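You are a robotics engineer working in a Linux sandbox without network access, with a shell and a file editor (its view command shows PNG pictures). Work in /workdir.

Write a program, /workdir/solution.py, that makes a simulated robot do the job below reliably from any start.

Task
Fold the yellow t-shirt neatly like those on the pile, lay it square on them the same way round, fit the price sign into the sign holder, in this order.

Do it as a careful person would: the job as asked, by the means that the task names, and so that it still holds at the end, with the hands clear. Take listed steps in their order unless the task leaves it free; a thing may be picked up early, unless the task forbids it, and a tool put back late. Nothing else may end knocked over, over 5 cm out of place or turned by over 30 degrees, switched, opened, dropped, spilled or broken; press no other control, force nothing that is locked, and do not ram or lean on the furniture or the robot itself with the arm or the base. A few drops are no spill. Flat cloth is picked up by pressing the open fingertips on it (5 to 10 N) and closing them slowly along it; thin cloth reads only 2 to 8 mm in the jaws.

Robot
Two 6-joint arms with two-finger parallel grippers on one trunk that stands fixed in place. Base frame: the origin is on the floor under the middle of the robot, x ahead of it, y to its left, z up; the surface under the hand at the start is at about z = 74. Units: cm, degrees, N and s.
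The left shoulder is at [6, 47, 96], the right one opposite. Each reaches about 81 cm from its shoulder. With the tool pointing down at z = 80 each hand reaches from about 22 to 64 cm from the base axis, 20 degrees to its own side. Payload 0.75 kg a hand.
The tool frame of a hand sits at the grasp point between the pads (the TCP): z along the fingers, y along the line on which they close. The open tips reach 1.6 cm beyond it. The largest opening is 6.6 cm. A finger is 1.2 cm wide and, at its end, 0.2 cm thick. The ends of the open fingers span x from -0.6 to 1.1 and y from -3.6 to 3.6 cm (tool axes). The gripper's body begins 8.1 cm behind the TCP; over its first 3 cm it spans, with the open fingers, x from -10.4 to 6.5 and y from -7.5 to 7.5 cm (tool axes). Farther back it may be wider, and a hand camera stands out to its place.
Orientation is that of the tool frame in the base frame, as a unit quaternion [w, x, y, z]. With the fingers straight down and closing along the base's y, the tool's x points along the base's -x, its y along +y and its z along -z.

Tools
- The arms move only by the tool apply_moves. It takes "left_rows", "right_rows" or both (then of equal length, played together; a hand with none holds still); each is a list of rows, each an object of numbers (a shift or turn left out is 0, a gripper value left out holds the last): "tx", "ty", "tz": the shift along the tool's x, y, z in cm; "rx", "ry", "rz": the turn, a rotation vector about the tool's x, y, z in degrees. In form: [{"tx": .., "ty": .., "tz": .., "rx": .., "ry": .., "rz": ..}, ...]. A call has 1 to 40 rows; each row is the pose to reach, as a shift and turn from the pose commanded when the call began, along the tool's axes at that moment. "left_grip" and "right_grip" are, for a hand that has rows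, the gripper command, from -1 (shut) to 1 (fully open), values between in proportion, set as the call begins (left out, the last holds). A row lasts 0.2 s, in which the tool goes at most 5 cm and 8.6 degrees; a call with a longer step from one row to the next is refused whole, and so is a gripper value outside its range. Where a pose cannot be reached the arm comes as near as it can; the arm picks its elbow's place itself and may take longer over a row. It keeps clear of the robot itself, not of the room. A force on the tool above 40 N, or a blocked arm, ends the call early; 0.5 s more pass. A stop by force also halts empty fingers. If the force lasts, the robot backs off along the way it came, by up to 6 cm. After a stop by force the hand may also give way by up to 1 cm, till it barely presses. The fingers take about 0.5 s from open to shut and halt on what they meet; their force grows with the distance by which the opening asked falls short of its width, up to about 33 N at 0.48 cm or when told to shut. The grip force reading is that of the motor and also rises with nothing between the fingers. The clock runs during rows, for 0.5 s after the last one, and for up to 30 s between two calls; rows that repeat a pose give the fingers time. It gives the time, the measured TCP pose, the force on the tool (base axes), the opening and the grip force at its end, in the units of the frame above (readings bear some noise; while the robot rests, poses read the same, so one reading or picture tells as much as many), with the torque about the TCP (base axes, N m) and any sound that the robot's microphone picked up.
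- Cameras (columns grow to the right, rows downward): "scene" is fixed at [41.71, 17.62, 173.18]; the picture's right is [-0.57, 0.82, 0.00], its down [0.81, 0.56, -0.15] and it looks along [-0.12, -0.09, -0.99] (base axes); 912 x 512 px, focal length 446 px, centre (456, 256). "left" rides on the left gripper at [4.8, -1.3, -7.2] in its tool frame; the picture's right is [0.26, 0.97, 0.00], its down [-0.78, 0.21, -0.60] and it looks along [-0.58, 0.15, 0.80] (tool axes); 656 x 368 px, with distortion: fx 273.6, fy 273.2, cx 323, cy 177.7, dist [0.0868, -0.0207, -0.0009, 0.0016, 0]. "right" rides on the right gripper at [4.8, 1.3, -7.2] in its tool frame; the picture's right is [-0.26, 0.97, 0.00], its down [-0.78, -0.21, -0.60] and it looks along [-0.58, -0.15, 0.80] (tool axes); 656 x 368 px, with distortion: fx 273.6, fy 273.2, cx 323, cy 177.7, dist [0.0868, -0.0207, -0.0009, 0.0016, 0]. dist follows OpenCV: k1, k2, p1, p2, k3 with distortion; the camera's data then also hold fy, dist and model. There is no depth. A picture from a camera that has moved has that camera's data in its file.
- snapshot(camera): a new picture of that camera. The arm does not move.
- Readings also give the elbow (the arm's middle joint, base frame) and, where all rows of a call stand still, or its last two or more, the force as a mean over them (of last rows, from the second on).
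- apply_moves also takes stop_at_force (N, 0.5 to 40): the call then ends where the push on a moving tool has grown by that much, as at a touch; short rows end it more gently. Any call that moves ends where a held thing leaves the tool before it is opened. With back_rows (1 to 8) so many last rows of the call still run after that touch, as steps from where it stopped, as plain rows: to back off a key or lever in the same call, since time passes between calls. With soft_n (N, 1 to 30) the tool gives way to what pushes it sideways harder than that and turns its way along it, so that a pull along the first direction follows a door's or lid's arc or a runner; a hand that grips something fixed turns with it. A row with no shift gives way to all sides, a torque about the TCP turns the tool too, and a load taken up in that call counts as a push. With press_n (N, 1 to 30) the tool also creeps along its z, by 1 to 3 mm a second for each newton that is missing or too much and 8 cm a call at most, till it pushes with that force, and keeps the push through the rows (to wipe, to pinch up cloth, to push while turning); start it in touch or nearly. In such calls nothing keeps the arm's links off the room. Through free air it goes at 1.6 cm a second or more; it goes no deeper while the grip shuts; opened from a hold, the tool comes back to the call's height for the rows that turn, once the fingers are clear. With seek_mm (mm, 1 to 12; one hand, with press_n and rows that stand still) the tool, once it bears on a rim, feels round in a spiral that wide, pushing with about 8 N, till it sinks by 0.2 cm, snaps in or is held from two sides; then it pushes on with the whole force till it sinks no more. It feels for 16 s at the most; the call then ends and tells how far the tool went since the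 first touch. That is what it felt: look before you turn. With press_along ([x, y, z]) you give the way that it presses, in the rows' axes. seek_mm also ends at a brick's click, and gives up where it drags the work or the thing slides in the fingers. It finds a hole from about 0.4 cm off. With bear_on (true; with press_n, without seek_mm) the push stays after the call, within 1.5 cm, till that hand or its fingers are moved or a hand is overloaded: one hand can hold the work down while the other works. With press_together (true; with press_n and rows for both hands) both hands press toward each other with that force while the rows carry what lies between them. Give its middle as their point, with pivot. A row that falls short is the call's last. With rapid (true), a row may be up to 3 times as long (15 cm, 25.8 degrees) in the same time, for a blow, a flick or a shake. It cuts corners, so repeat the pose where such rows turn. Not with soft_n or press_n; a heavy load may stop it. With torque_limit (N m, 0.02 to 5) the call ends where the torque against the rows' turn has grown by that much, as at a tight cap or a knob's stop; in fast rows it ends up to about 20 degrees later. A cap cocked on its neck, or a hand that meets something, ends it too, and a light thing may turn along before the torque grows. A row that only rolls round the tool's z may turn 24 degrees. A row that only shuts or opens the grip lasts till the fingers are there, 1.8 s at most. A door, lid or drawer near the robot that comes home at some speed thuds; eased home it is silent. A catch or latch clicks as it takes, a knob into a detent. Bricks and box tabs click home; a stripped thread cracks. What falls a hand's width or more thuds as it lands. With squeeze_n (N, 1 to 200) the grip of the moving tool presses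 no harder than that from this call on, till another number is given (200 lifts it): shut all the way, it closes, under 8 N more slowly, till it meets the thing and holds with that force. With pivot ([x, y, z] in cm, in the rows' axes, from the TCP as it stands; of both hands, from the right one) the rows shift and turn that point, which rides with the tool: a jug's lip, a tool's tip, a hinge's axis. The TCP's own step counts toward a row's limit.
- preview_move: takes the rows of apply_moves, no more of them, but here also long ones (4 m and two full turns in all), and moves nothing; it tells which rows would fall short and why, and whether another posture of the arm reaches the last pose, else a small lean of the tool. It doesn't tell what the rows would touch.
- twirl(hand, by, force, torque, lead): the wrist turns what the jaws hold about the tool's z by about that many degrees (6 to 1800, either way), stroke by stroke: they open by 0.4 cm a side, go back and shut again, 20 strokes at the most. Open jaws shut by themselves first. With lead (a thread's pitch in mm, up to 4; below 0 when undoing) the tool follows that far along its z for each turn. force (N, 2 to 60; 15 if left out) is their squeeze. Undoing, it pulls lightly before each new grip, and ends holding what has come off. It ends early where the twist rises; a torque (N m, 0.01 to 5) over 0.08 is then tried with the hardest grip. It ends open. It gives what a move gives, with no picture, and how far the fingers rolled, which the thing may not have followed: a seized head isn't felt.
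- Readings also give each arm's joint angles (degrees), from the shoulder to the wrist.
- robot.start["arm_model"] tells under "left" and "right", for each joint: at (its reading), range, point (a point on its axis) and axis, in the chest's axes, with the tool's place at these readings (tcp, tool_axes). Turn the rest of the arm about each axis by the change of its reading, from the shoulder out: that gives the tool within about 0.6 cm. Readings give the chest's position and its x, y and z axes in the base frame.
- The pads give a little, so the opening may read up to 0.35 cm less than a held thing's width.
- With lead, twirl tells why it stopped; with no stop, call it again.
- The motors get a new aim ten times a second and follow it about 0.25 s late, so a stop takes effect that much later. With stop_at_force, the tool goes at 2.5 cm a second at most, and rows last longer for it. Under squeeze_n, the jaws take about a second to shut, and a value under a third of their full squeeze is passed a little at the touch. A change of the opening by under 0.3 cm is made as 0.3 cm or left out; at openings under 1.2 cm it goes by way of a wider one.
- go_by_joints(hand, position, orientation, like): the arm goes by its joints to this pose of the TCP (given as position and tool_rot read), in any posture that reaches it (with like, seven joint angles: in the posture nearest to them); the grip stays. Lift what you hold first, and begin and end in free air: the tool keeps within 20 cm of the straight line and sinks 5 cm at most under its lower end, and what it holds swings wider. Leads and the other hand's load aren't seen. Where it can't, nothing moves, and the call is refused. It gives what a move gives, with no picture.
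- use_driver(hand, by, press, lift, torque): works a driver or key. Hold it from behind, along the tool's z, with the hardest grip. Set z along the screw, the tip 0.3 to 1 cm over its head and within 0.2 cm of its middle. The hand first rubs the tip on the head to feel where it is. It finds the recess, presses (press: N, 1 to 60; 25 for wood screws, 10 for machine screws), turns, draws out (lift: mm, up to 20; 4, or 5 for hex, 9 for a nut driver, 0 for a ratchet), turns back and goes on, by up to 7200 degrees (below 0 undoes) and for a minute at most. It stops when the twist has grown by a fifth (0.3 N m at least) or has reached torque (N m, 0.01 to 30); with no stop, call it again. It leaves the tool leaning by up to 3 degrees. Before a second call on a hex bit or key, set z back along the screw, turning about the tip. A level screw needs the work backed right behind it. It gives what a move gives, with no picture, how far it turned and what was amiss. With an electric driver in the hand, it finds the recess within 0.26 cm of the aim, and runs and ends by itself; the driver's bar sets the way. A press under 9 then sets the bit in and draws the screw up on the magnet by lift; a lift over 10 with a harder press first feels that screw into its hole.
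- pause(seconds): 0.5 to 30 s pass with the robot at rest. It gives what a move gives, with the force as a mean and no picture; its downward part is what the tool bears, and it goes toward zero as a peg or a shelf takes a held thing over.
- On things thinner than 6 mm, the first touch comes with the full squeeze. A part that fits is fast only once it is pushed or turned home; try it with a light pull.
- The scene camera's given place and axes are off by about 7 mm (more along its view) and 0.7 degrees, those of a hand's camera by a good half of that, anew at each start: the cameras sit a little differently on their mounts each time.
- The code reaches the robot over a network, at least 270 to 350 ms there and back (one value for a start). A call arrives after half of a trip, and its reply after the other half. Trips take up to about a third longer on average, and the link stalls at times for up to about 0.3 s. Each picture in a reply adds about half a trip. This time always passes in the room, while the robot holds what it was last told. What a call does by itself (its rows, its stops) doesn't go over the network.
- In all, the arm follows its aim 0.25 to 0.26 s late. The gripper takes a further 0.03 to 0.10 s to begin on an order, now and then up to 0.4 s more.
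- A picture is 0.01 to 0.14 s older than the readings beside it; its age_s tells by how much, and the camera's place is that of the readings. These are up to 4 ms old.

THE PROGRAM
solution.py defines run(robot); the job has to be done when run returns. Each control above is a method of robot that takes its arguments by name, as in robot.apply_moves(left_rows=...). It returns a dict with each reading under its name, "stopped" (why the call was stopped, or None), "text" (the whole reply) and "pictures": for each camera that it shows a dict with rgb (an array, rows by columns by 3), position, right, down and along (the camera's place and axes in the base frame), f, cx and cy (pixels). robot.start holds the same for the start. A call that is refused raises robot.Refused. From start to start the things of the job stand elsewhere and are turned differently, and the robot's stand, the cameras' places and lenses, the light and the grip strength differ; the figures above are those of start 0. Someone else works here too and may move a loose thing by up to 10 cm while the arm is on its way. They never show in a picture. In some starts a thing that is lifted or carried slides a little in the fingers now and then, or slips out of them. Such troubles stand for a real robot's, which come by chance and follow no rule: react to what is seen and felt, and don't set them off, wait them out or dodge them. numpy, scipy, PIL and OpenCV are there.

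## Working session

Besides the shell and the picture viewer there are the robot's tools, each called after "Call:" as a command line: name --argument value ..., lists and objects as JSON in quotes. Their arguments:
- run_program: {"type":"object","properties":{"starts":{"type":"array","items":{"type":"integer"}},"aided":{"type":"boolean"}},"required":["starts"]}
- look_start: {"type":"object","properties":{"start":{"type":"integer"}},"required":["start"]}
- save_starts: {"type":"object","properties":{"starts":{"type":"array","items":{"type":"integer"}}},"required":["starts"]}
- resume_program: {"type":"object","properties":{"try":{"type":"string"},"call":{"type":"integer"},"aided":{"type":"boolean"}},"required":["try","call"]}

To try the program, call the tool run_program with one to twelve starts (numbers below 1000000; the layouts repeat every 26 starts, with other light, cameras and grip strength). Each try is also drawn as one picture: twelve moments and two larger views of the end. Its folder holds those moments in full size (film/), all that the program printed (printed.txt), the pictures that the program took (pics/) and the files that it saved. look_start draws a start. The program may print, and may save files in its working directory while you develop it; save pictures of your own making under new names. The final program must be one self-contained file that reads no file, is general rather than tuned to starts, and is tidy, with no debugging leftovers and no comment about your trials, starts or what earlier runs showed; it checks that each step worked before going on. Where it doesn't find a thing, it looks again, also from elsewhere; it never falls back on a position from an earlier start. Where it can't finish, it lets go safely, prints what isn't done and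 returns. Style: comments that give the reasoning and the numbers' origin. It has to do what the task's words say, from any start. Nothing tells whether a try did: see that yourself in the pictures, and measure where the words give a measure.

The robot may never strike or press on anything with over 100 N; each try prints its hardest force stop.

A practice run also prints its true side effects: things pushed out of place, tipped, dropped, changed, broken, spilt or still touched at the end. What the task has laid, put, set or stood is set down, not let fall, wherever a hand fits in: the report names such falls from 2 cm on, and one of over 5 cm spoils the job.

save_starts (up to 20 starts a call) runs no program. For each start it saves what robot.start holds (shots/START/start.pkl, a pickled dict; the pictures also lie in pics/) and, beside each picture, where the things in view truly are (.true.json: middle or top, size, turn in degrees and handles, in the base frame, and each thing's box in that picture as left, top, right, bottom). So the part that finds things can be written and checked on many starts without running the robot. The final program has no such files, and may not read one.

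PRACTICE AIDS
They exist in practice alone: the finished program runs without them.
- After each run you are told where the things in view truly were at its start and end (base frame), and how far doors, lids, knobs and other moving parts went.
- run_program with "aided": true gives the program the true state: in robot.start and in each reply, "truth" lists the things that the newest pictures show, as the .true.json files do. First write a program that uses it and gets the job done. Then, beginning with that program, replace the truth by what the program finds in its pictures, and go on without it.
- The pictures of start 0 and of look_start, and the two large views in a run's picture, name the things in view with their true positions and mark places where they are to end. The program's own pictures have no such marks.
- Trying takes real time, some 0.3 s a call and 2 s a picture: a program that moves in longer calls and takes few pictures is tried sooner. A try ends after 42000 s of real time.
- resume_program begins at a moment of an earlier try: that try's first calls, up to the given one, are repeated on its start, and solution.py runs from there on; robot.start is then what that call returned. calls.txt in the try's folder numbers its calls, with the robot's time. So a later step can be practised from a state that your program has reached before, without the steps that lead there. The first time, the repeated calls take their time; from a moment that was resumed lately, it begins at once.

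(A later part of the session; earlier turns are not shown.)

```bash
cd /workdir && cat src/p3.py
```

```text
# ---------------------------------------------------------------- pictures

class Camera:
    """The camera of a picture, shifted and turned from where the picture says it is."""

    def __init__(self, picture, shift=np.zeros(3), turn=Rot.identity()):
        self.position = np.array(picture["position"], float) + shift
        self.axes = turn.apply([picture["right"], picture["down"], picture["along"]])
        self.focal = vec(picture["f"], picture.get("fy", picture["f"]))
        self.centre = vec(picture["cx"], picture["cy"])
        self.dist = picture.get("dist")

    def project(self, points):
        own = (points - self.position) @ self.axes.T
        xy = own[..., :2] / np.maximum(own[..., 2:], 1e-3)
        if self.dist is not None:
            k1, k2, p1, p2, k3 = self.dist
            x, y = xy[..., 0], xy[..., 1]
            r2 = np.minimum(x * x + y * y, 3.0)       # the model folds back beyond the picture
            radial = 1 + k1 * r2 + k2 * r2 ** 2 + k3 * r2 ** 3
            xy = np.stack([x * radial + 2 * p1 * x * y + p2 * (r2 + 2 * x * x),
                           y * radial + p1 * (r2 + 2 * y * y) + 2 * p2 * x * y], -1)
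        return xy * self.focal + self.centre


class View(Camera):
    """A picture, sorted into the colours of the job."""

    def __init__(self, picture, shift=np.zeros(3), turn=Rot.identity()):
        super().__init__(picture, shift, turn)
        # Colour ratios are taken relative to the green table's, which cancels the camera's
        # colour cast and most of the shadows.
        rgb = cv2.GaussianBlur(picture["rgb"].astype(np.float32), (0, 0), 0.7)
        r, g, b = np.moveaxis(np.log(rgb + 4), -1, 0)
        ratios = np.stack([r - g, b - g, g], -1)
        greenish = (r - g < -0.1) & (b - g < -0.05) & (rgb[..., 1] > 50)
        table_colour = np.median(ratios[greenish], axis=0) if greenish.mean() > 0.02 else vec(-0.19, -0.25, 4.8)
        red, blue, light = np.moveaxis(ratios - table_colour, -1, 0).astype(np.float32)
        # Clusters as (red, blue): table (0, 0), cloth (0.4, -0.4), holder (0.7, -0.05), sign and
        # robot (0.3, 0.2), the print's mountain (0.1, 0.6) and sun (1.05, -0.15).
        neutral = ramp(blue + 0.5 * red, 0.08, 0.26) * ramp(red, 0.60, 0.45) * ramp(blue - red, 0.45, 0.30)
        self.maps = {
            "table": ramp(red, 0.26, 0.10) * ramp(red, -0.26, -0.16) * ramp(blue, 0.20, 0.10),
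            "cloth": ramp(red, 0.12, 0.30) * ramp(blue + 1.3 * np.maximum(red - 0.42, 0), -0.05, -0.25),
            "holder": ramp(red, 0.25, 0.55) * ramp(blue, -0.32, -0.20) * ramp(light, -0.05, -0.25),
            "grey": neutral * ramp(light, 0.25, 0.05),
            "sign": ramp(red, 0.06, 0.24) * ramp(red, 0.60, 0.45) * ramp(blue, -0.15, -0.02) * ramp(light, -0.1, -0.4),
            "sign top": neutral * ramp(red - blue, 0.42, 0.26),     # it may glare as bright as the table
            "mountain": ramp(blue, 0.35, 0.50) * ramp(light, -1.0, -0.8),
            "sun": ramp(red, 0.75, 0.90) * ramp(light, -0.65, -0.50),
            "light": light,
        }

    def sample(self, colour, points):
        """How much the picture shows of a colour at these points; NaN where they are out of view."""
        uv = self.project(points)
        return ndimage.map_coordinates(self.maps[colour], [uv[..., 1], uv[..., 0]], order=1, cval=np.nan)

    def sees(self, points):
        return ~np.isnan(self.sample("table", points))


class Chart:
    """A grid over the ground that the arms can reach, to see pictures as from straight above."""
    STEP = 0.25
    POINTS = np.stack(np.meshgrid(np.arange(15, 95, STEP), np.arange(-50, 75, STEP), 0.0, indexing="ij"), -1)[:, :, 0]

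    @classmethod
    def of(cls, view, colour, z):
        return view.sample(colour, cls.POINTS + UP * z)

    @classmethod
    def cells(cls, points):
        cells = np.round((points - cls.POINTS[0, 0])[..., :2] / cls.STEP).astype(np.int32)
        return np.clip(cells, 0, np.array(cls.POINTS.shape[:2], np.int32) - 1)

    @classmethod
    def read(cls, chart, points):
        return chart[tuple(np.moveaxis(cls.cells(points), -1, 0))]

    @classmethod
    def blobs(cls, mask, least):
        """The connected parts of at least that area (cm2), each as its points, largest first."""
        labels, count = ndimage.label(mask)
        sizes = np.bincount(labels.ravel(), minlength=count + 1) * cls.STEP ** 2
        return [cls.POINTS[labels == k] for k in np.argsort(-sizes) if k and sizes[k] >= least]


class Outline:
    """The edge of an upright prism, to be matched against the edge of a colour in a picture.

    corners run counter-clockwise in the thing's own frame. A side that faces the camera ends in
    the picture at the thing's foot, any other at its top.
    """
    STEPS = np.array([-1, -0.6, -0.2, 0.2, 0.6, 1])[:, None, None]      # across an edge, from within

    def __init__(self, colour, corners, foot, top, closed=True, spacing=0.5):
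        corners = np.array(corners, float)
        points, normals = [], []
        for a, b in list(zip(corners, np.roll(corners, -1, 0)))[:None if closed else -1]:
            count = max(1, round(np.linalg.norm(b - a) / spacing))
            points += [[*(a + (b - a) * (i + 0.5) / count), 0] for i in range(count)]
            normals += [unit(vec(b[1] - a[1], a[0] - b[0], 0))] * count
        self.colour, self.foot, self.top = colour, foot, top
        self.corners, self.points, self.normals = np.pad(corners, ((0, 0), (0, 1))), np.array(points), np.array(normals)

    def edge(self, view, place):
        """Points along the edge as the camera sees it, and the outward directions there."""
        points = place.to_base(self.points)
        normals = place.to_base(self.normals) - place.origin
        points[:, 2] = np.where(np.sum((view.position - points) * normals, -1) > 0, self.foot, self.top)
        return points, normals

    def contrast(self, view, place, band):
        """Per edge point, the colour's share just inside minus just outside; NaN if unseen."""
        points, normals = self.edge(view, place)
        shares = view.sample(self.colour, points + normals * self.STEPS * band)
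        return shares[:3].mean(0) - shares[3:].mean(0)

    def match(self, view, place, band):
        """The share of the edge that is in view, and its mean contrast there."""
        contrast = self.contrast(view, place, band)
        seen = ~np.isnan(contrast)
        return seen.mean(), contrast[seen].mean() if seen.any() else 0.0


class Block(Outline):
    """The outline of a small box, whose upright edges are a large part of what is seen."""

    def edge(self, view, place):
        rays = np.vstack([place.to_base(self.corners + UP * z) for z in (self.foot, self.top)]) - view.position
        level = view.position + rays * (self.top - view.position[2]) / rays[:, 2:]
        hull = level[cv2.convexHull(level[:, :2].astype(np.float32), returnPoints=False).ravel()]
        sides = np.roll(hull, -1, 0) - hull
        lengths = np.linalg.norm(sides, axis=1)
        along = (np.arange(len(self.points)) + 0.5) / len(self.points) * lengths.sum()
        side = np.searchsorted(np.cumsum(lengths), along)
        ahead = sides[side] / lengths[side, None]
        return hull[side] + ahead * (along - (np.cumsum(lengths) - lengths)[side])[:, None], np.cross(ahead, UP)


def descend(cost, start, steps):
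    start = np.array(start, float)
    simplex = np.vstack([start, start + np.diag(steps)])
    return minimize(cost, start, method="Nelder-Mead",
                    options={"initial_simplex": simplex, "xatol": 0.01, "fatol": 0.01})


def fit(view, outlines, guesses, bands):
    """The place, near one of the guesses, where the outlines match best; bands narrow in turn."""
    def cost(x, band):
        return -sum(np.nansum(outline.contrast(view, Place(x, x[2]), band)) for outline in outlines)

    size = np.linalg.norm(outlines[0].points, axis=1).mean()
    found = sorted(([*guess.origin[:2], guess.heading] for guess in guesses), key=lambda x: cost(x, bands[0]))[:4]
    for band in bands:
        fits = [descend(lambda x: cost(x, band), x, [band, band, np.degrees(band / size)]) for x in found]
        found = [min(fits, key=lambda result: result.fun).x]
    return Place(found[0], found[0][2])


def box(long, wide):
    return [(-long / 2, -wide / 2), (long / 2, -wide / 2), (long / 2, wide / 2), (-long / 2, wide / 2)]


def mirrored(right_half):
    return right_half + [(ahead, -left) for ahead, left in right_half[::-1]]


def print_outlines(neck, z):
    """The sun and the blue mountain on the chest, for a shirt with its neck points that far ahead."""
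    sun = [(neck - 12 + 1.5 * np.cos(a), -2.35 + 1.5 * np.sin(a)) for a in np.arange(12) * np.pi / 6]
    mountain = [(neck - 17.2, 0.3), (neck - 15.3, -0.6), (neck - 13, 1.0), (neck - 13, 2.4), (neck - 17.2, 5.2)]
    return [Outline("sun", sun, z, z), Outline("mountain", mountain, z, z)]


def top_outlines(z):
    """The sign's top face from close behind it, and the edge where its darker end face begins."""
    corners = box(SIGN_WIDE, SIGN_THICK)
    return [Outline("sign top", corners, z, z, spacing=0.2), Outline("light", corners[::-3], z, z, closed=False, spacing=0.3)]


# A folded shirt from above, about the middle of its box, collar ahead.
FOLDED = mirrored([(-11, -4), (-10.3, -8.4), (0, -8.9), (8.8, -9), (9.6, -6.9), (11, -5.1), (9.9, -2)])
PILE_LOOK = [Outline("cloth", FOLDED, TABLE + 1, PILE_TOP - 0.3), *print_outlines(11, PILE_TOP)]
PACKET_LOOK = print_outlines(11, STACK_TOP)
# The spread shirt's lower half, about the middle of its hem.
FLAT_LOOK = [Outline("cloth", [(20, 15.5), (0, 15.5), (0, -15.5), (20, -15.5)], TABLE, TABLE + 0.4, closed=False)]
# The print of the doubled shirt on the pile, about the middle of its fold.
DOUBLED_LOOK = print_outlines(NECK, PILE_TOP + 1)
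HOLDER_LOOK = [Block("holder", box(HOLDER_LONG, HOLDER_WIDE), TABLE + 0.5, HOLDER_TOP, spacing=0.25)]
# The lower half of the standing sign mirrors the table's green.
SIGN_LOOK = [Block("sign", box(SIGN_WIDE, SIGN_THICK), TABLE + SIGN_HIGH / 2, TABLE + SIGN_HIGH, spacing=0.2)]
SIGN_TOP_LOOK, SEATED_SIGN_LOOK = top_outlines(TABLE + SIGN_HIGH), top_outlines(SLOT_FLOOR + SIGN_HIGH)
FALLEN_SIGN_LOOK = [Block("sign", box(SIGN_WIDE, SIGN_HIGH), TABLE + SIGN_THICK / 2, TABLE + SIGN_THICK, spacing=0.3)]


def fingertip_offset(view, empty, tip, along):
    """Where a picture shows the shut fingers' tip, less where it is read; None if it is hidden.

    The fingers are the grey wedge that the picture without hands doesn't show.
    """
    ray = tip - view.position
    place = Place(tip, heading_of(along - ray * along[2] / ray[2]))
    steps = np.arange(-6, 6, 0.1)
    own = np.stack(np.meshgrid(steps, steps, tip[2], indexing="ij"), -1)[:, :, 0]
    points = place.to_base(own)
    labels, count = ndimage.label(ndimage.binary_opening(view.sample("grey", points) - empty.sample("grey", points) > 0.4))
    if not count:
        return None
    wedge = own[labels == np.bincount(labels.ravel())[1:].argmax() + 1]
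    back = wedge[:, 0].max() - wedge[:, 0]
    end = wedge[back < 0.25].mean(0)
    # The wedge widens by 0.9 cm for each cm; the gripper's body, if it hides the tip, is blunt.
    widths = [np.ptp(wedge[back < depth, 1]) for depth in (0.55, 1.55)]
    if widths[0] > 1.3 or not 0.8 < widths[1] < 3 or not view.sees(place(end[0] + 1, end[1], tip[2])[None])[0]:
        return None
    return place(end[0] + 0.3, end[1]) - place.origin


def fit_errors(picture, sightings):
    """The errors of the scene camera (shift, turn) and of both arms, from sightings of fingertips.

    A sighting is (hand, pose as read, the tip's pixel). An arm's waist and forearm are read
    wrongly by angles that cancel at the tip when the tool points down, 64 cm from the waist's
    axis and 20 cm from the forearm's; with a straight wrist the tip is up to 3 cm off.
    """
    def misfit(x):
        camera = Camera(picture, x[:3], Rot.from_rotvec(x[3:6], degrees=True))
        errors = dict(zip(HANDS, x[6:].reshape(2, 4)))
        terms = [x[:6] / vec(0.6, 0.6, 1.0, 0.6, 0.6, 0.6)]
        for waist, roll, dx, dy in errors.values():
            terms.append([waist / 1.3, (roll + 3.2 * waist) / 0.6, dx / 0.3, dy / 0.3])
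        for hand, read, pixel in sightings:
            point, turn = true_pose(hand, read, errors[hand])
            tip = point + TIP * turn.apply(UP)
            off = (camera.project(tip) - pixel) / camera.focal * (camera.position - tip)[2] / 0.15
            terms.append(off / (1 + off @ off / 9) ** 0.25)       # a stray sighting counts less
        return np.concatenate(terms)

    x = least_squares(misfit, np.zeros(14)).x
    return (x[:3], Rot.from_rotvec(x[3:6], degrees=True)), dict(zip(HANDS, x[6:].reshape(2, 4)))


def mount_error(view, point, turn):
    """How far a hand's camera sits from its given place, in the axes of the tool at that pose.
    It is told by the dark open fingers against the table; None if they don't stand out."""
    # A finger's last 2 cm as the camera sees it: its inner edge, its tip and its back.
    finger = np.array([(-0.32, 3.3, -0.4), (0.06, 3.3, TIP), (1.1, 3.3, 1.5), (1.42, 4.32, -0.5)])
    points, normals = [], []
    for side in (1, -1):
        corners = point + turn.apply(finger * (1, side, 1))
        for a, b in zip(corners, corners[1:]):
            points += list(np.linspace(a, b, 10)[1:-1])
            normals += [side * unit(np.cross(b - a, a - view.position))] * 8

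    def contrast(shift, band):
        light = ramp(view.sample("light", points - turn.apply(shift) + normals * Outline.STEPS * band), -1.5, -0.3)
        return np.nan_to_num(light[3:] - light[:3]).mean(0)

    shift = max(combinations(*[np.arange(-1.6, 1.7, 0.4)] * 3), key=lambda shift: contrast(shift, 0.5).sum())
    for band in (0.5, 0.25, 0.1):
        shift = descend(lambda shift: -contrast(shift, band).sum(), shift, [band] * 3).x
    log('MOUNT', shift, contrast(shift, 0.15).reshape(2, -1).mean(1))  #DEV
    return shift if contrast(shift, 0.15).reshape(2, -1).mean(1).min() > 0.35 else None


# ---------------------------------------------------------------- finding things

def table_top(view, z=TABLE):
    """The part of the chart at height z that has the table behind it."""
    green = Chart.blobs(Chart.of(view, "table", z) > 0.5, 30)
    mask = np.zeros(Chart.POINTS.shape[:2], np.uint8)
    if green:
        cells = Chart.cells(np.vstack([part for part in green if len(part) > len(green[0]) / 8]))
        cv2.fillConvexPoly(mask, cv2.convexHull(cells[:, ::-1].copy()), 1)
    return mask > 0


def best_small_thing(view, looks, blobs, band):
    """Fit each look to each blob. Gives the place that stands out best, or None."""
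    found = []
    for blob in blobs:
        for look in looks:
            place = fit(view, look, [Place(blob.mean(0), heading) for heading in range(0, 180, 15)], (2 * band, band))
            seen, contrast = look[0].match(view, place, 2 * band)
            points, normals = look[0].edge(view, place)
            on_table = np.nanmean(view.sample("table", points + normals)) if seen else 0
            if seen > 0.7 and contrast > 0.48 and on_table > 0.4:
                found.append((contrast + 0.3 * on_table, len(found), place))
    return max(found)[2] if found else None


def find_holder(view):
    brown = ndimage.binary_opening(Chart.of(view, "holder", HOLDER_TOP) > 0.5) & table_top(view, HOLDER_TOP)
    brown &= distance("right", Chart.POINTS) < 85
    blobs = [blob for blob in Chart.blobs(brown, 8) if len(blob) * Chart.STEP ** 2 < 70]
    found = best_small_thing(view, [HOLDER_LOOK], blobs, 0.4)
    return found and Place(found.origin, nearest_turn(found.heading, 90))


def fit_closely(view, near, *looks):
    """A small thing near that place in a hand camera's picture: its place and the look that fits
    it best, or twice None."""
    found = []
    for look in looks:
        turns = range(-30, 46, 15) if look is FALLEN_SIGN_LOOK else (-12, 0, 12)
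        guesses = [Place(near(ahead, left), near.heading + turn)
                   for ahead, left, turn in combinations(range(-2, 3), np.arange(-2, 2.1, 0.5), turns)]
        place = fit(view, look, guesses, (0.6, 0.3, 0.15))
        seen, contrast = look[0].match(view, place, 0.3)
        if seen > 0.5 and contrast > 0.3:
            found.append((contrast, len(found), place, look))
    log('CLOSE', [(round(float(f[0]), 2), f[1], f[2], looks.index(f[3])) for f in sorted(found)[-1:]])  #DEV
    return max(found)[2:] if found else (None, None)


def top_edge(view, lying):
    """The fallen sign's place, headed to its top edge: its pale text lies nearer to that."""
    own = combinations(*[np.arange(-2.1, 2.11, 0.05)] * 2, [TABLE + SIGN_THICK])
    light = np.nan_to_num(view.sample("light", lying.to_base(own)), nan=-9)
    text = own[light > (np.median(light) + np.percentile(light, 98)) / 2].mean(0)
    log('TEXT', lying, text)  #DEV
    return Place(lying.origin, lying.heading + nearest_turn(0, heading_of(text), 90))


def find_sign(view, holder):
    """The place of the sign, standing or fallen; None if it isn't seen."""
    dark = (Chart.of(view, "sign", TABLE + 4) > 0.5) & ndimage.binary_erosion(table_top(view, TABLE + 4), iterations=2)
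    dark &= (holder.outside(Chart.POINTS, HOLDER_LONG, HOLDER_WIDE) > 0) & (distance("right", Chart.POINTS) < 85)
    blobs = [blob for blob in Chart.blobs(ndimage.binary_opening(dark), 2.5) if len(blob) * Chart.STEP ** 2 < 45]
    found = best_small_thing(view, [SIGN_LOOK, FALLEN_SIGN_LOOK], blobs, 0.35)
    return found and Place(found.origin, nearest_turn(found.heading, holder.heading))


def find_pile(view, near=None):
    """The pile's place, collar ahead: anywhere, or within 12 cm of where it was."""
    cloth = ndimage.binary_fill_holes(Chart.of(view, "cloth", PILE_TOP) > 0.5)
    spots = Chart.POINTS[::8, ::8][ndimage.binary_dilation(cloth, iterations=16)[::8, ::8]]
    headings = range(-180, 180, 12) if near is None else near.heading + np.arange(-36, 37, 12)
    suns = [blob.mean(0) for blob in Chart.blobs(Chart.of(view, "sun", PILE_TOP) > 0.5, 2) if len(blob) < 300]
    guesses = [Place(sun + way(heading) + 2.35 * way(heading + 90), heading) for sun in suns for heading in headings]
    guesses += [Place(spot, heading) for spot in spots for heading in headings if abs(wrap(heading)) < 50]
    guesses = [guess for guess in guesses if near is None or np.linalg.norm(guess.origin - near.origin) < 12]
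    if not guesses:
        return None
    place = fit(view, PILE_LOOK, guesses, (2, 1, 0.5))
    seen, contrast = PILE_LOOK[0].match(view, place, 1)
    log('   FIND PILE', place, seen, contrast)  #DEV
    return place if seen > 0.3 and contrast > 0.4 else None


class Likeness:
    """How the pile with the shirt on it looked at a known place, to find it again after a push."""
    POINTS = combinations(np.arange(-15, 15.1, 0.5), np.arange(-13, 13.1, 0.5), [STACK_TOP - 0.5])

    def __init__(self, view, place):
        self.colours = self.read(view, place)

    def read(self, view, place):
        return np.array([view.sample(colour, place.to_base(self.POINTS)) for colour in ("cloth", "sun", "mountain")])

    def misfit(self, view, x):
        errors = np.sum((self.read(view, Place(x, x[2])) - self.colours) ** 2 * vec(1, 3, 3)[:, None], 0)
        return 1.0 if np.isnan(errors).mean() > 0.65 else np.nanmean(errors)

    def find(self, view, near):
        guesses = ([*guess.origin[:2], guess.heading] for guess in around(near, 12, 18))
        best = min((descend(lambda x: self.misfit(view, x), x, (1, 1, 4))
                    for x in sorted(guesses, key=lambda x: self.misfit(view, x))[:4]), key=lambda result: result.fun)
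        log('   LIKENESS', best.x, best.fun)  #DEV
        return Place(best.x, best.x[2]) if best.fun < 0.12 else None


def around(place, spread, turn):
    """Places within that many cm and degrees of a place."""
    steps = np.arange(-spread, spread + 0.1, 2)
    return [Place(place(ahead, left), place.heading + angle)
            for ahead in steps for left in steps for angle in np.arange(-turn, turn + 0.1, 6)]


def loose_cloth(view, pile):
    """The points of the table that the loose shirt covers in the picture, or None."""
    cloth = ndimage.binary_opening(ndimage.binary_fill_holes(Chart.of(view, "cloth", TABLE) > 0.5), iterations=2)
    hidden = np.zeros(cloth.shape, np.uint8)
    corners = np.pad(box(PILE_LONG + 2, PILE_WIDE + 2), ((0, 0), (0, 1)))
    rays = np.vstack([pile.to_base(corners + UP * z) for z in (TABLE, PILE_TOP)]) - view.position
    shadow = view.position + rays * (TABLE - view.position[2]) / rays[:, 2:]
    cv2.fillConvexPoly(hidden, cv2.convexHull(Chart.cells(shadow)[:, ::-1].copy()), 1)
    blobs = Chart.blobs(cloth & (hidden == 0) & table_top(view), 25)
    return blobs[0] if blobs else None


def sleeve_ends(cloth, skew=0.0):
    """The right and the left sleeve's end: the two points of the cloth that lie farthest apart.

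    With a skew, the right one is the outermost in a direction turned by that angle.
    """
    hull = cloth[cv2.convexHull(cloth[:, :2].astype(np.float32), returnPoints=False).ravel()]
    gaps = np.linalg.norm(hull[:, None] - hull, axis=-1)
    right, left = sorted(hull[list(np.unravel_index(gaps.argmax(), gaps.shape))], key=lambda end: end[1])
    return hull[(hull @ way(heading_of(right - left) + skew)).argmax()], left


def whole_in_view(view, cloth):
    return all(view.sees(cloth + way(heading) * 1.5 + UP * TABLE).all() for heading in (0, 90, 180, 270))


def blob_near(view, colour, z, point, radius):
    """The largest patch of a colour whose middle is near a point, or None."""
    blobs = Chart.blobs(Chart.of(view, colour, z) > 0.5, 2)
    return next((blob for blob in blobs if np.linalg.norm(blob.mean(0) - at(point, 0)) < radius), None)


def find_flat(view, guess):
    """The middle of the line for the cross fold, if the shirt lies spread out about there."""
    hem = fit(view, FLAT_LOOK, around(Place(guess(-HALF), guess.heading), 8, 18), (2, 1, 0.5))
    seen, contrast = FLAT_LOOK[0].match(view, hem, 1)
    mountain = blob_near(view, "mountain", TABLE + 1, hem(27, 2.5), 7)
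    covered = 1 - np.mean(view.sample("table", hem.to_base(combinations((8, 16, 24, 27), range(-10, 11, 5), [TABLE]))) > 0.5)
    log('FLAT', guess, hem, seen, contrast, covered, None if mountain is None else np.percentile(hem.to_own(mountain)[:, :2], [5, 50], axis=0).ravel())  #DEV
    if seen < 0.5 or contrast < 0.4 or covered < 0.9:
        return None
    if mountain is None:
        # The shoulders, which were not held up, may lie flopped over the print. A shirt that is
        # rolled up hides it too, but is short and lies askew.
        line = Place(hem(HALF), hem.heading)
        return line if guess.to_own(line.origin)[0] < 5.5 and guess.gap(line)[1] < 14 else None
    # The mountain's foot is 25.5 cm from the hem, unless the hem is tucked under.
    tucked = 25.5 - np.percentile(hem.to_own(mountain)[:, 0], 5)
    return Place(hem(HALF - tucked * (tucked > 1.5)), hem.heading)


def find_doubled(view, guess):
    """The middle of the fold, if the shirt lies doubled about there."""
    chest = fit(view, DOUBLED_LOOK, around(guess, 4, 12), (2, 1, 0.5))
    # The fold lies about half as askew as the print.
    heading = guess.heading + 0.6 * (chest.heading - guess.heading)
    fold = Place(chest(NECK - 14) - way(heading) * (NECK - 14), heading)
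    seen, contrast = DOUBLED_LOOK[1].match(view, chest, 1)
    log('DOUBLED', guess, fold, guess.to_own(fold.origin)[:2], chest.heading - guess.heading, seen, contrast)  #DEV
    return fold if seen > 0.5 and contrast > 0.3 and guess.gap(fold)[0] < 4 else None


def find_collar(view, near, z):
    """The middle of the neck, near that place, or None. The collar's seam shows as a dark line:
    part of an ellipse, whose lowest point is 6.8 cm from the neck."""
    angles = np.radians(np.arange(-68, 41, 3))
    lines = np.array([np.stack([2.7 - (9.5 + out) * np.cos(angles), (6.7 + out) * np.sin(angles), np.full(len(angles), z)], -1)
                      for out in (-0.45, 0, 0.45)])

    def darkness(place):
        inner, seam, outer = view.sample("light", place.to_base(lines))
        return np.nan_to_num(np.clip(np.minimum(inner, outer) - seam, -0.04, 0.08)).mean()

    neck = max((Place(near(*shift), near.heading) for shift in combinations(*[np.arange(-3, 3.1, 0.2)] * 2)), key=darkness)
    log('COLLAR', near.to_own(neck.origin)[:2], round(darkness(neck), 3))  #DEV
    return neck if darkness(neck) > 0.03 else None


def packet_is_neat(view, pile):
    """Whether the print is on top as on the pile, and no cloth juts out beyond the pile's box."""
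    chest = fit(view, PACKET_LOOK, around(pile, 4, 12), (2, 1, 0.5))
    seen, contrast = PACKET_LOOK[1].match(view, chest, 1)
    cloth = blob_near(view, "cloth", PILE_TOP + 1, pile.origin, 10)
    if cloth is None or seen < 0.5 or contrast < 0.25:
        return False
    juts = np.percentile(pile.outside(cloth, PILE_LONG, PILE_WIDE), 99.7)
    log('PACKET', pile.to_own(chest.origin)[:2], chest.heading - pile.heading, contrast, juts)  #DEV
    return pile.near(chest, 3.5, 15) and abs(pile.to_own(chest.origin)[1]) < 2.5 and juts < 2.5
```

```bash
cd /workdir && cat src/p4.py src/dev.py dev/e31.py; cat mk.sh final.sh
```

```text
# ---------------------------------------------------------------- planning

RUN_UP = 2.8                    # a push starts this far from the pile, clear of the shirt's edge


def offsets(heading, aheads, lefts):
    """Offsets in a thing's frame as an array that can be added to many origins at once."""
    points = [way(heading) * ahead + way(heading + 90) * left for ahead in aheads for left in lefts]
    return np.reshape(points, (len(points), -1, 3))


def rotated(points, headings):
    return way(headings) * points[..., :1] + way(headings + 90) * points[..., 1:2]


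def follow(pile, contacts, shifts, inertia):
    """The pile's origins and headings at five stages, as a point of it is moved by each shift.

    Moved off its middle it swings round; inertia (cm2) tells how little, as measured.
    """
    headings, stages = np.full(len(shifts), pile.heading), []
    for share in np.linspace(0.2, 1, 5):
        levers = rotated(contacts, headings)
        headings = headings + np.degrees(np.cross(levers, shifts / 5)[:, 2] / (inertia + np.sum(levers ** 2, 1)))
        stages.append((pile.to_base(contacts) + shifts * share - rotated(contacts, headings), headings))
    return stages


class Stroke(NamedTuple):
    """A straight move of one hand that takes the pile along, to that place."""
    hand: str
    start: np.ndarray
    shift: np.ndarray
    heading: float
    pile: Place


class Room:
    """The table and what stands on it: tells where the shirt can be laid and pinched."""
    GRID = np.stack(np.meshgrid(np.arange(20.0, 72), np.arange(-25.0, 52), 0.0, indexing="ij"), -1).reshape(-1, 3)

    def __init__(self, view, holder, sign, pile):
        self.holder, self.sign, self.pile = holder, sign, pile
        table = table_top(view)
        self.edge = Chart.POINTS[table][:, 0].min()
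        self.unseen = ~view.sees(Chart.POINTS + UP * TABLE)
        self.off_table = ~table & ~self.unseen
        cloth = ndimage.binary_dilation(ndimage.binary_fill_holes(Chart.of(view, "cloth", TABLE) > 0.5), iterations=8)
        clutter = table & ~cloth & (Chart.of(view, "table", TABLE) < 0.3) & (self.to_pile(Chart.POINTS) > 2)
        clutter &= (self.to_holder(Chart.POINTS) > 3) & (self.to_sign(Chart.POINTS) > 4)
        clutter = ndimage.binary_opening(clutter, iterations=5)
        self.gaps = ndimage.distance_transform_edt(~clutter) * Chart.STEP if clutter.any() else np.full(table.shape, 99.0)

    def with_things(self, **places):
        room = copy.copy(self)
        vars(room).update(places)
        return room

    def to_pile(self, points):
        return self.pile.outside(points, PILE_LONG, PILE_WIDE)

    def to_holder(self, points):
        return self.holder.outside(points, HOLDER_LONG, HOLDER_WIDE)

    def to_sign(self, points):
        return np.linalg.norm((points - self.sign.origin)[..., :2], axis=-1) - SIGN_WIDE / 2

    def to_clutter(self, points):
        return Chart.read(self.gaps, points)

    def height(self, points, margin=0.0):
        """The top of whatever is at these points, or within the margin of them."""
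        return np.select([self.to_clutter(points) <= margin, self.to_sign(points) < margin,
                          self.to_pile(points) < margin, self.to_holder(points) < margin],
                         [TABLE + 10, TABLE + SIGN_HIGH, PILE_TOP, HOLDER_TOP], TABLE)

    def pinch_room(self, hand, points):
        """The room to spare (cm) for a pinch at these points; below 0 there is none."""
        surface = np.where(self.to_pile(points) < 0, PILE_TOP, TABLE)
        out = distance(hand, points)
        back = (SHOULDER[hand] - points) * vec(1, 1, 0) / out[..., None]
        best = -9.0
        for tilt in (0, 20, 30, 40, 47):
            sin, cos = np.sin(np.radians(tilt)), np.cos(np.radians(tilt))
            z = surface + TIP * cos + 0.5 * sin
            spare = reach(z, tilt) + TIP * sin - out - 1.3
            for behind in (8.1, 11.1):            # the gripper's body, 6.5 cm deep, must clear things
                under = points + back * ((behind + TIP) * sin + 6.5 * cos)
                spare = np.where(z + behind * cos - 6.5 * sin < self.height(under, 2.5) + 1, -9, spare)
            best = np.maximum(best, spare)
        return np.minimum.reduce([best, np.abs(self.to_pile(points)) - 3.5, self.to_holder(points) - 4.5,
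                                  self.to_sign(points) - 8, self.to_clutter(points) - 6,
                                  points[..., 0] - self.edge - 3, out - 24])

    def heap_place(self):
        """Where the heap's right sleeve should be pinched, with the heap to the left of it."""
        body = self.GRID + offsets(0, (-7, 7), (7, 14, 21))
        spare = np.minimum.reduce([self.pinch_room("right", self.GRID), self.pinch_room("left", self.GRID + way(80) * 21),
                                   self.to_pile(self.GRID) - 3.5, self.to_pile(body).min(0),
                                   self.to_holder(body).min(0), body[..., 0].min(0) - self.edge])
        cost = np.linalg.norm(self.GRID - vec(self.edge + 12, 14, 0), axis=1) - 5 * np.minimum(spare, 3)
        return self.GRID[(cost + 30 * Chart.read(self.unseen, body).mean(0)).argmin()]

    def flat_place(self):
        """The cost of the best place for the spread shirt, and that place: the middle of its hem."""
        right_room = np.minimum(self.pinch_room("right", self.GRID), self.to_pile(self.GRID) - 3.5)
        seams, right_room, options = self.GRID[right_room > -2], right_room[right_room > -2], []
        for heading in range(-75, 21, 5):
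            u, v = way(heading), way(heading + 90)
            hem = seams + v * SEAM - u * HALF
            hands = hem + u * SPREAD_FROM[0] + v * SPREAD_FROM[1]
            body = hem + offsets(heading, (0, 7, 14, 22), (-16, -8, 0, 8, 16))
            overhang = self.edge - body[..., 0].min(0)
            spare = np.minimum.reduce([
                right_room, self.pinch_room("left", seams + 2 * SEAM * v), self.to_pile(body).min(0) - 1,
                self.to_holder(body).min(0) - 1, 8 - overhang, hem[:, 0] - self.edge - 3, body[..., 0].min(0) - 22,
                self.to_clutter(hem + offsets(heading, (0, 16, 32), (-20, 0, 20))).min(0) - 2,
                self.to_sign(hands + offsets(heading, (22, 31), (-SLEEVE, -10, 0))).min(0) - 7,
                reach(108) - 1 - distance("right", hands - 3 * u - SLEEVE * v),
                reach(82) - distance("left", hands + 30 * u + SLEEVE * v)])
            cost = (-3 * np.minimum(spare, 2.5) - 10 * np.minimum(spare, 0) + 0.5 * np.maximum(overhang, 0) + 3 * np.maximum(overhang - 3, 0)
                    + 6 * Chart.read(self.unseen, body).mean(0) + abs(heading) / 30)
            options.append((cost.min(), heading, Place(hem[cost.argmin()], heading)))
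        return min(options)[::2]

    def doubled_cost(self):
        """How near the doubled shirt comes to other things as it is laid on the pile."""
        swept = Place(self.pile(*DOUBLED), self.pile.heading).to_base(combinations((-2, 8, 16, 24), range(-24, 25, 4), [0]))
        return 3 * max(3 - self.to_sign(swept).min(), 0) + max(1 - self.to_clutter(swept).min(), 0)

    @staticmethod
    def lay_cost(origins, headings):
        """How ill the hands would reach a pile at these places, to lay the shirt on it."""
        def spare(hand, ahead, left, longest):
            return longest - distance(hand, origins + rotated(vec(DOUBLED[0] + ahead, left), headings))

        spares = [spare("left", TRAIL, DOUBLED[1] + SEAM, reach(101)), spare("right", TRAIL, DOUBLED[1] - SEAM, reach(104))]
        for hand, along in (("right", FAR_PINCH), ("left", NEAR_PINCH)):
            spares += [spare(hand, along, -6.5, reach(83, 55)), spare(hand, along, 9.6, reach(94)), spare(hand, along, -6, reach(115))]
        # An arm that comes along the crease is in the other hand's way.
        crossing = bearing("right", origins + rotated(vec(6, -CREASE), headings)) - headings
        least = np.minimum.reduce(spares)
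        return np.maximum(1.5 - least, 0) + 6 * np.maximum(-least, 0) + np.maximum(22 - crossing, 0) ** 2 / 20

    def keeps_clear(self, stages):
        """Whether the pile passes these stages without meeting anything or leaving the table."""
        def gaps(origins, headings):
            rim = origins + np.vstack([offsets(headings, np.linspace(-11.4, 11.4, 9), (-9.4, 9.4)),
                                       offsets(headings, (-11.4, 11.4), np.linspace(-7, 7, 7))])
            return np.minimum.reduce([self.to_holder(rim), self.to_sign(rim) - 2, self.to_clutter(rim) - 1]).min(0)

        least = min(0.6, gaps(self.pile.origin, self.pile.heading)[0])
        origins, headings = stages[-1]
        on_table = ~Chart.read(self.off_table, origins + offsets(headings, (-8, 8), (-6, 6))).any(0)
        return on_table & np.all([gaps(*stage) >= least for stage in stages], 0)

    def push_home(self, home):
        """The push on a side of the pile that brings it nearest to its home, or None.

        The fingers slide along a side with little friction, so pushes are square to it and short.
        """
        normals, asides, lengths = combinations((0, -90, 90), np.arange(-7, 7.1, 1), range(2, 8)).T
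        inward, levers = self.pile.heading + normals, way(normals + 90) * asides[:, None]
        starts = self.pile.to_base(levers - way(normals) * vec(PILE_LONG, PILE_WIDE, 0) / 2)
        shifts = way(inward) * lengths[:, None]
        stages = follow(self.pile, levers, shifts, 75)
        origins, headings = stages[-1]
        misses = np.hypot(np.linalg.norm(origins - home.origin, axis=1), wrap(headings - home.heading) / 6)
        free, options = self.keeps_clear(stages), []
        for hand in HANDS:
            # The gripper's body clears the packet if it points at the side to within 35 degrees.
            tool = inward + np.clip(wrap(bearing(hand, starts) - inward), -35, 35)
            behind = starts - RUN_UP * way(inward) - way(tool) * vec(0, 2, 5, 9)[:, None, None]
            good = free & (distance(hand, starts + shifts - 15 * way(tool)) < 57.5) & (np.abs(wrap(tool - bearing(hand, starts))) < 45)
            good &= (self.to_holder(behind[:2]).min(0) > 1.8) & (self.to_sign(behind).min(0) > 5) & (self.to_clutter(behind).min(0) > 6)
            cost = np.where(good, misses + np.abs(asides) / 10, np.inf)
            k = cost.argmin()
            options.append((cost[k], Stroke(hand, starts[k], shifts[k], tool[k], Place(origins[k], headings[k]))))
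        cost, stroke = min(options, key=lambda option: option[0])
        return stroke if cost < np.hypot(*home.gap(self.pile) / vec(1, 6)) - 0.3 else None

    def return_cost(self, home):
        """Grows with the number of pushes that take the pile home from here."""
        room = self
        for count in range(5):
            if home.near(room.pile, *MAY_STAY):
                return 1.2 * count
            stroke = room.push_home(home)
            if stroke is None:
                break
            room = room.with_things(pile=stroke.pile)
        return 8 if home.near(room.pile, 4.2, 25) else 30

    def cost(self, home):
        """How hard the job is with the pile where it stands."""
        return self.lay_cost(self.pile.origin, self.pile.heading) + self.flat_place()[0] + self.doubled_cost() + self.return_cost(home)

    def plan(self, home, drags=2):
        """The cost of the best plan with up to so many drags of the pile, and its first drag or None."""
        table = combinations(range(-6, 7, 3), (-5, -2.5, 0, 2.5, 5), [0], np.arange(-18, 5, 1.5), np.arange(-21, 19, 1.5), [0])
        contacts, shifts = table[:, :3], table[:, 3:]
        stages, starts = follow(self.pile, contacts, shifts, 144), self.pile.to_base(contacts)
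        origins, headings = stages[-1]
        outs = np.array([np.maximum(distance(hand, starts), distance(hand, starts + shifts)) for hand in HANDS])
        away = np.maximum(np.linalg.norm(origins - home.origin, axis=1) / MAY_STAY[0], np.abs(wrap(headings - home.heading)) / MAY_STAY[1])
        effort = (2 + 0.2 * np.linalg.norm(shifts, axis=1) + 0.15 * np.linalg.norm(contacts, axis=1) + 1.5 * (away > 0.85)
                  + 2 * np.maximum(outs.min(0) - 72, 0) + 99 * (outs.min(0) > reach(PILE_TOP + TIP, 47) + 0.3) + 99 * ~self.keeps_clear(stages))
        costs, strokes = effort + self.lay_cost(origins, headings), []
        for _ in range(6):
            k = costs.argmin()
            hand = HANDS[outs[:, k].argmin()]
            strokes.append((effort[k], Stroke(hand, starts[k], shifts[k], bearing(hand, starts[k]), Place(origins[k], headings[k]))))
            costs[np.linalg.norm(origins - origins[k], axis=1) < 3] = np.inf
        plans = [(self.cost(home), None)] + [(cost + self.with_things(pile=stroke.pile).cost(home), stroke) for cost, stroke in strokes]
        if drags > 1 and min(plan[0] for plan in plans) > 12:
            plans += [(cost + self.with_things(pile=stroke.pile).plan(home, 1)[0], stroke) for cost, stroke in strokes]
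        return min(plans, key=lambda plan: plan[0])

    def ease(self, pose):
        """The room to spare (cm; 10 degrees count as 1) for the right hand in a pose near the table."""
        point, turn = pose
        spare, bend = posture("right", point, turn)
        body = point + turn.apply(combinations((-10.4, -2, 6.5), (-7.5, 0, 7.5), [-8.1]))
        tops = np.where(self.to_pile(body) < 1, STACK_TOP, self.with_things(sign=self.pile).height(body, 1))
        twist = wrap(heading_of(turn.apply([0, 1, 0])) - 90 - bearing("right", point))
        wrist = point - HAND * turn.apply(UP)     # it has to keep clear of the shoulder and of the trunk
        return min(spare - 0.5, (bend - 20) / 10, (114 - bend) / 10, (160 - abs(twist)) / 10, (body[:, 2] - tops).min() - 0.5,
                   distance("right", wrist) - 22, np.hypot(wrist[0], wrist[1] / 1.5) - 22)

    def sign_aside(self):
        """A place for the sign that is out of the way: at the table's edge, to the holder's right."""
        return Place(vec(self.edge + 4.5, self.holder.origin[1] - 12, 0), self.holder.heading)

import time, pickle, sys
_F=open('log.txt','w'); _T0=time.time(); _N=[0]
def log(*a): print(*[np.round(x,2) if isinstance(x,(np.ndarray,float)) else x for x in a],file=_F,flush=True)
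Place.__repr__=lambda s:'(%.1f %.1f h%.1f)'%(s.origin[0],s.origin[1],s.heading)
def _note(s,hands):
    L=s.reply; f=sys._getframe(1)
    while isinstance(f.f_locals.get('self'),Arms) and f.f_code.co_name not in('park',): f=f.f_back
    extra=[l[:150] for l in L['text'].split('\n') if l and not l.startswith(('clock','left_','right_','chest','stops so far')) and 'joints allow' not in l]
    log(f"[{_N[0]} {f.f_code.co_name} t={L['clock']} w={time.time()-_T0:.0f}]",' | '.join(f"{h[0]} {np.round(L[h+'_position'],1)} e{np.round(s.lag(h),1)} F{np.round(L[h+'_ft_force']).astype(int)} o{L[h+'_opening']} g{L[h+'_grip_force']} q{np.round(L[h+'_joint angles'][3:]).astype(int)}" for h in hands),extra or '')
Arms.note=_note
def balls(q): return np.array([(0,0,.8,q[0]),(0,0,-2,q[1]),(0,0,-5,q[2])]+[(0,y,-q[3],q[4]) for y in np.linspace(-q[5],q[5],5)]+[(-q[6],y,-q[7],q[8]) for y in(-1,1)]+[(-5,0,-11,q[9]),(q[10],0,-q[11],q[12])]+[(0,0,-z,q[13]) for z in(13,16,19,22)])
BS=[balls([.8,1.5,2.2,9.5,2,5.5,8.2,8.5,2.5,2,4.5,9,2,3.]),balls([0.8,1.2,2.1,8.4,1.5,5.1,8.4,11.,1.2,1.9,4.2,9.,1.7,4.9])]
def gap(a,b):
    return min((np.linalg.norm((a[0]+a[1].apply(B[:,:3]))[:,None]-(b[0]+b[1].apply(B[:,:3])),axis=-1)-B[:,3][:,None]-B[:,3]).min() for B in BS)
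_play=Arms.play
def play(self,rows,*a,**k):
    for h,p in rows.items():
        m=min(posture(h,*q)[0] for q in p)
        if m<0: log('   REACH',_N[0]+1,h,round(m,1))
    n=len(next(iter(rows.values()))); g=[gap(*[rows[h][i] if h in rows else self.aimed[h] for h in HANDS]) for i in range(0,n,2)]
    if min(g)<1: log('   GAP',_N[0]+1,round(min(g),1),int(np.argmin(g))*2,n)
    return _play(self,rows,*a,**k)
Arms.play=play
TRUTH={}
class Spy:
    def __init__(s,r): s.r=r; s.start=r.start; s.Refused=r.Refused; s.keep(r.start); s.saved=[]; s.last=r.start
    def keep(s,res):
        T={}
        for t in res.get('truth') or []: T.setdefault(t['name'],[]).append(t)
        TRUTH.update(T); return T
    def __getattr__(s,k):
        def f(**a):
            res=getattr(s.r,k)(**a); _N[0]+=1
            if 'left_position' in res: s.last=res
            if k=='snapshot':
                T=s.keep(res); s.saved.append({'n':_N[0],'camera':a['camera'],'truth':T,**{q:v for q,v in s.last.items() if q not in('pictures','truth','text')}}); pickle.dump(s.saved,open('snaps.pkl','wb'))
                log('  snap',_N[0],a['camera'],*([('own',t['own_corners'],t['neck'],t['top_z']) for t in T.get('yellow t-shirt',[])] if a['camera']=='scene' else [(t['centre'],t['yaw'],t['tilt']) for t in T.get('price sign',[])]),*[(t['centre'][:2],t['yaw']+90) for t in T.get('folded yellow t-shirt',[])])
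            return res
        return f
_run=run
def run(robot):
    try: main(Spy(robot))
    except Exception as e:
        import traceback; log(traceback.format_exc()); print('EXC',repr(e)[:200])
def cheat(self,spots,cloth):
    t=TRUTH.get('yellow t-shirt')
    if t:
        o=np.array(t[0]['own_corners'])*vec(1,1,0); log('TIPS %.1f %.1f'%(np.linalg.norm(spots['right']-o[2]),np.linalg.norm(spots['left']-o[3])))
    return spots
Job.cheat=cheat
def rel(P):
    t=TRUTH.get('yellow t-shirt')
    if not t: return
    t=t[0]; c=P.to_own(np.array(t['corners']))[:,:2]; c=c[np.argsort(np.arctan2(c[:,1],c[:,0]))]
    log('   REL',P.to_own(np.array(t['own_corners']+[t['neck']]))[:,:2].ravel().round(1).tolist(),c.ravel().round(1).tolist(),t['top_z'])
def state(j,tag,P=None):
    v=next(j.views()); log('STATE',tag,TRUTH.get('yellow t-shirt',[0])[0])
    if P: rel(P)
    return v

Job.inspect=lambda s:None
Job.peek=lambda s:None
def main(robot): _run(robot)
#!/bin/sh
cd /workdir; cat src/p1.py src/p2.py src/p3.py src/p4.py src/p5.py src/p6.py src/dev.py dev/$1.py > solution.py
#!/bin/sh
cd /workdir; cat src/p1.py src/p2.py src/p3.py src/p4.py src/p5.py src/p6.py | grep -v '#DEV' > ${1:-solution.py}
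```

```bash
cd /workdir; cat dev/hv12.py dev/hvl.py; sed -n 1,30p dev/hv5.py; cat dev/ed.py; ls runs | tail -15; df -h /workdir | tail -1
```

```text
import sys,os; sys.path.insert(0,'dev')
from hv5 import *
for d in sorted(glob.glob('runs/045_*')):
    T,M=picmap(d); S={s['n']:s for s in pickle.load(open(d+'/snaps.pkl','rb'))}; err=np.array(nums(re.search('CAL.*',T).group(0))[-4:]); mt=np.array(nums(re.search('MOUNT.*',T).group(0))[:3]); G=[]; Q=[]; B=T.split('TRIAL')
    for a,blk in zip(B,B[1:]):
        L=a.split('\n'); g=lambda p:[nums(l) for l in L if l.startswith(p)]
        n=int(g('  snap')[-1][0]); c=g('CLOSE')[-1]; s0=Place(c[2:4],c[4]); v=hview(M[n],rd(S[n]),err,mt); s=fit_closely(v,Place(s0(1.2,-.7),s0.heading+8),SIGN_TOP_LOOK)[0]; Q.append([*s0.to_own(s.origin)[:2],s.heading-s0.heading])
        if 'SEATED' not in blk: continue
        L=blk.split('SEATED')[0].split('\n')
        n=int(g('  snap')[-2][0]); cl=g('CLOSE')[0]; fr=g('TS free')[0]; v=hview(M[n],rd(S[n]),err,mt); h=Place(cl[2:4],cl[4])
        t=fit_closely(v,h,SEATED_SIGN_LOOK)[0]
        if not t: print('   none',fr); continue
        row=[*h.to_own(t.origin)[:2],*[o.match(v,t,.4)[1] for o in SEATED_SIGN_LOOK]]
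        if fr[2]>77.25: print('   jam',fr,np.array(row))
        elif fr[4]<3: G.append(row)
        elif abs(row[1])<.7: print('   lean',fr,np.array(row))
    print(d[14:],np.min(G,0),np.max(G,0),'pick',np.min(Q,0),np.max(Q,0))
import re,glob
def picmap(d):
    T=open(d+'/log.txt').read()
    ns=[int(x) for x in re.findall(r'snap (\d+)',T)]
    ps=sorted([p for p in glob.glob(d+'/pics/*.png') if '/000_' not in p],key=lambda p:int(p.split('/')[-1].split('_')[0]))
    assert len(ns)==len(ps),(d,len(ns),len(ps))
    return T,dict(zip(ns,ps))
def nums(s): return [float(x) for x in re.findall(r"-?\d+\.?\d*(?:e[-+]\d+)?",s)]
import sys,os; sys.path.insert(0,'dev')
from hv4 import *
m=vec(.06,1.6,.19,.16,.51,1.5)
lean={0:(10,7),1:(10,7),2:(10,7),3:(10,14),4:(6,10),5:(0,0)}
def rd(s): w,x,y,z=s['right_tool_rot']; return np.array(s['right_position']),Rot.from_quat([x,y,z,w])
def data():
  if os.path.exists('/tmp/hv5.pkl'): return pickle.load(open('/tmp/hv5.pkl','rb'))
  D={}
  for d in sorted(glob.glob('runs/044_*')):
    T,M=picmap(d); S={s['n']:s for s in pickle.load(open(d+'/snaps.pkl','rb'))}; B=T.split('TRIAL')
    err=np.array(nums(re.search('CAL.*',T).group(0))[-4:]); R=[]
    for a,blk in zip(B,B[1:]):
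        L=blk.split('\n'); k,n,ba,bl=nums(L[0]); g=lambda p:[nums(l) for l in L if l.startswith(p)]
        a=a.split('TS out')[-1].split('\n'); cl=[nums(l) for l in a if l.startswith('CLOSE')]; sn=[nums(l) for l in a if l.startswith('  snap') and 'right' in l]
        o,ft=g('TS over')[0],g('FT')[0]; p,r=np.radians(lean[n])
        e=(o[0]+2.5*np.sin(p)-ft[0]-ba,o[1]-2.5*np.sin(r)-ft[1]-bl)
        R.append(dict(e=e,h=cl[0][2:5],s=cl[-1][2:5],hp=M[int(sn[0][0])],hr=rd(S[int(sn[0][0])]),sp=M[int(sn[-1][0])],sr=rd(S[int(sn[-1][0])]),ts=sn[-1][1:6],yaw=o[3]))
    ms=sorted([mount(toolview(load(r[k+'p']),*r[k+'r']),m)[::-1] for r in R[::3] for k in 'hs'],key=lambda x:x[0])
    print(d,ms[0],np.std([x[1] for x in ms[:6]],0))
    D[d]=dict(err=err,R=R,mount=ms[0][1])
  pickle.dump(D,open('/tmp/hv5.pkl','wb')); return D
def hview(p,read,err,mnt):
    P=load(p); true=true_pose('right',read,err); turn=true[1]*read[1].inv(); lens=np.array(P['position'])-read[0]
    return View(P,true[0]+turn.apply(lens)+true[1].apply(mnt)-read[0]-lens,turn)
def close(view,near,look):
    g=[Place(near(a,l),near.heading) for a,l in combinations(range(-2,3),np.arange(-2,2.1,.5))]
    p=fit(view,look,g,(.6,.3,.15)); return p,look[0].match(view,p,.3)[1]
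if __name__=='__main__':
  LK={'grey':[Outline('grey',box(5,1.2),79,79,spacing=.2)],'sign':[Outline('sign',box(5,1.2),79,79,spacing=.2)],'blk':[Block('sign',box(5,1.2),78,79,spacing=.2)]}
  A=[]
def P(f): return f if '/' in f else f'/workdir/src/{f}.py'
def sub(f,a,b,n=1):
    f=P(f); s=open(f).read(); assert s.count(a)>=1,(f,a[:50]); open(f,'w').write(s.replace(a,b,n))
def between(f,a,b,new):
    f=P(f); s=open(f).read(); i=s.index(a); j=s.index(b,i) if b else len(s); open(f,'w').write(s[:i]+new+s[j:])
044_start180
044_start181
044_start190
045_start158
045_start160
045_start161
045_start164
045_start169
045_start172
045_start173
045_start174
045_start175
045_start180
045_start181
045_start190
/dev/vda        252G  3.4G   78G   5% /
```

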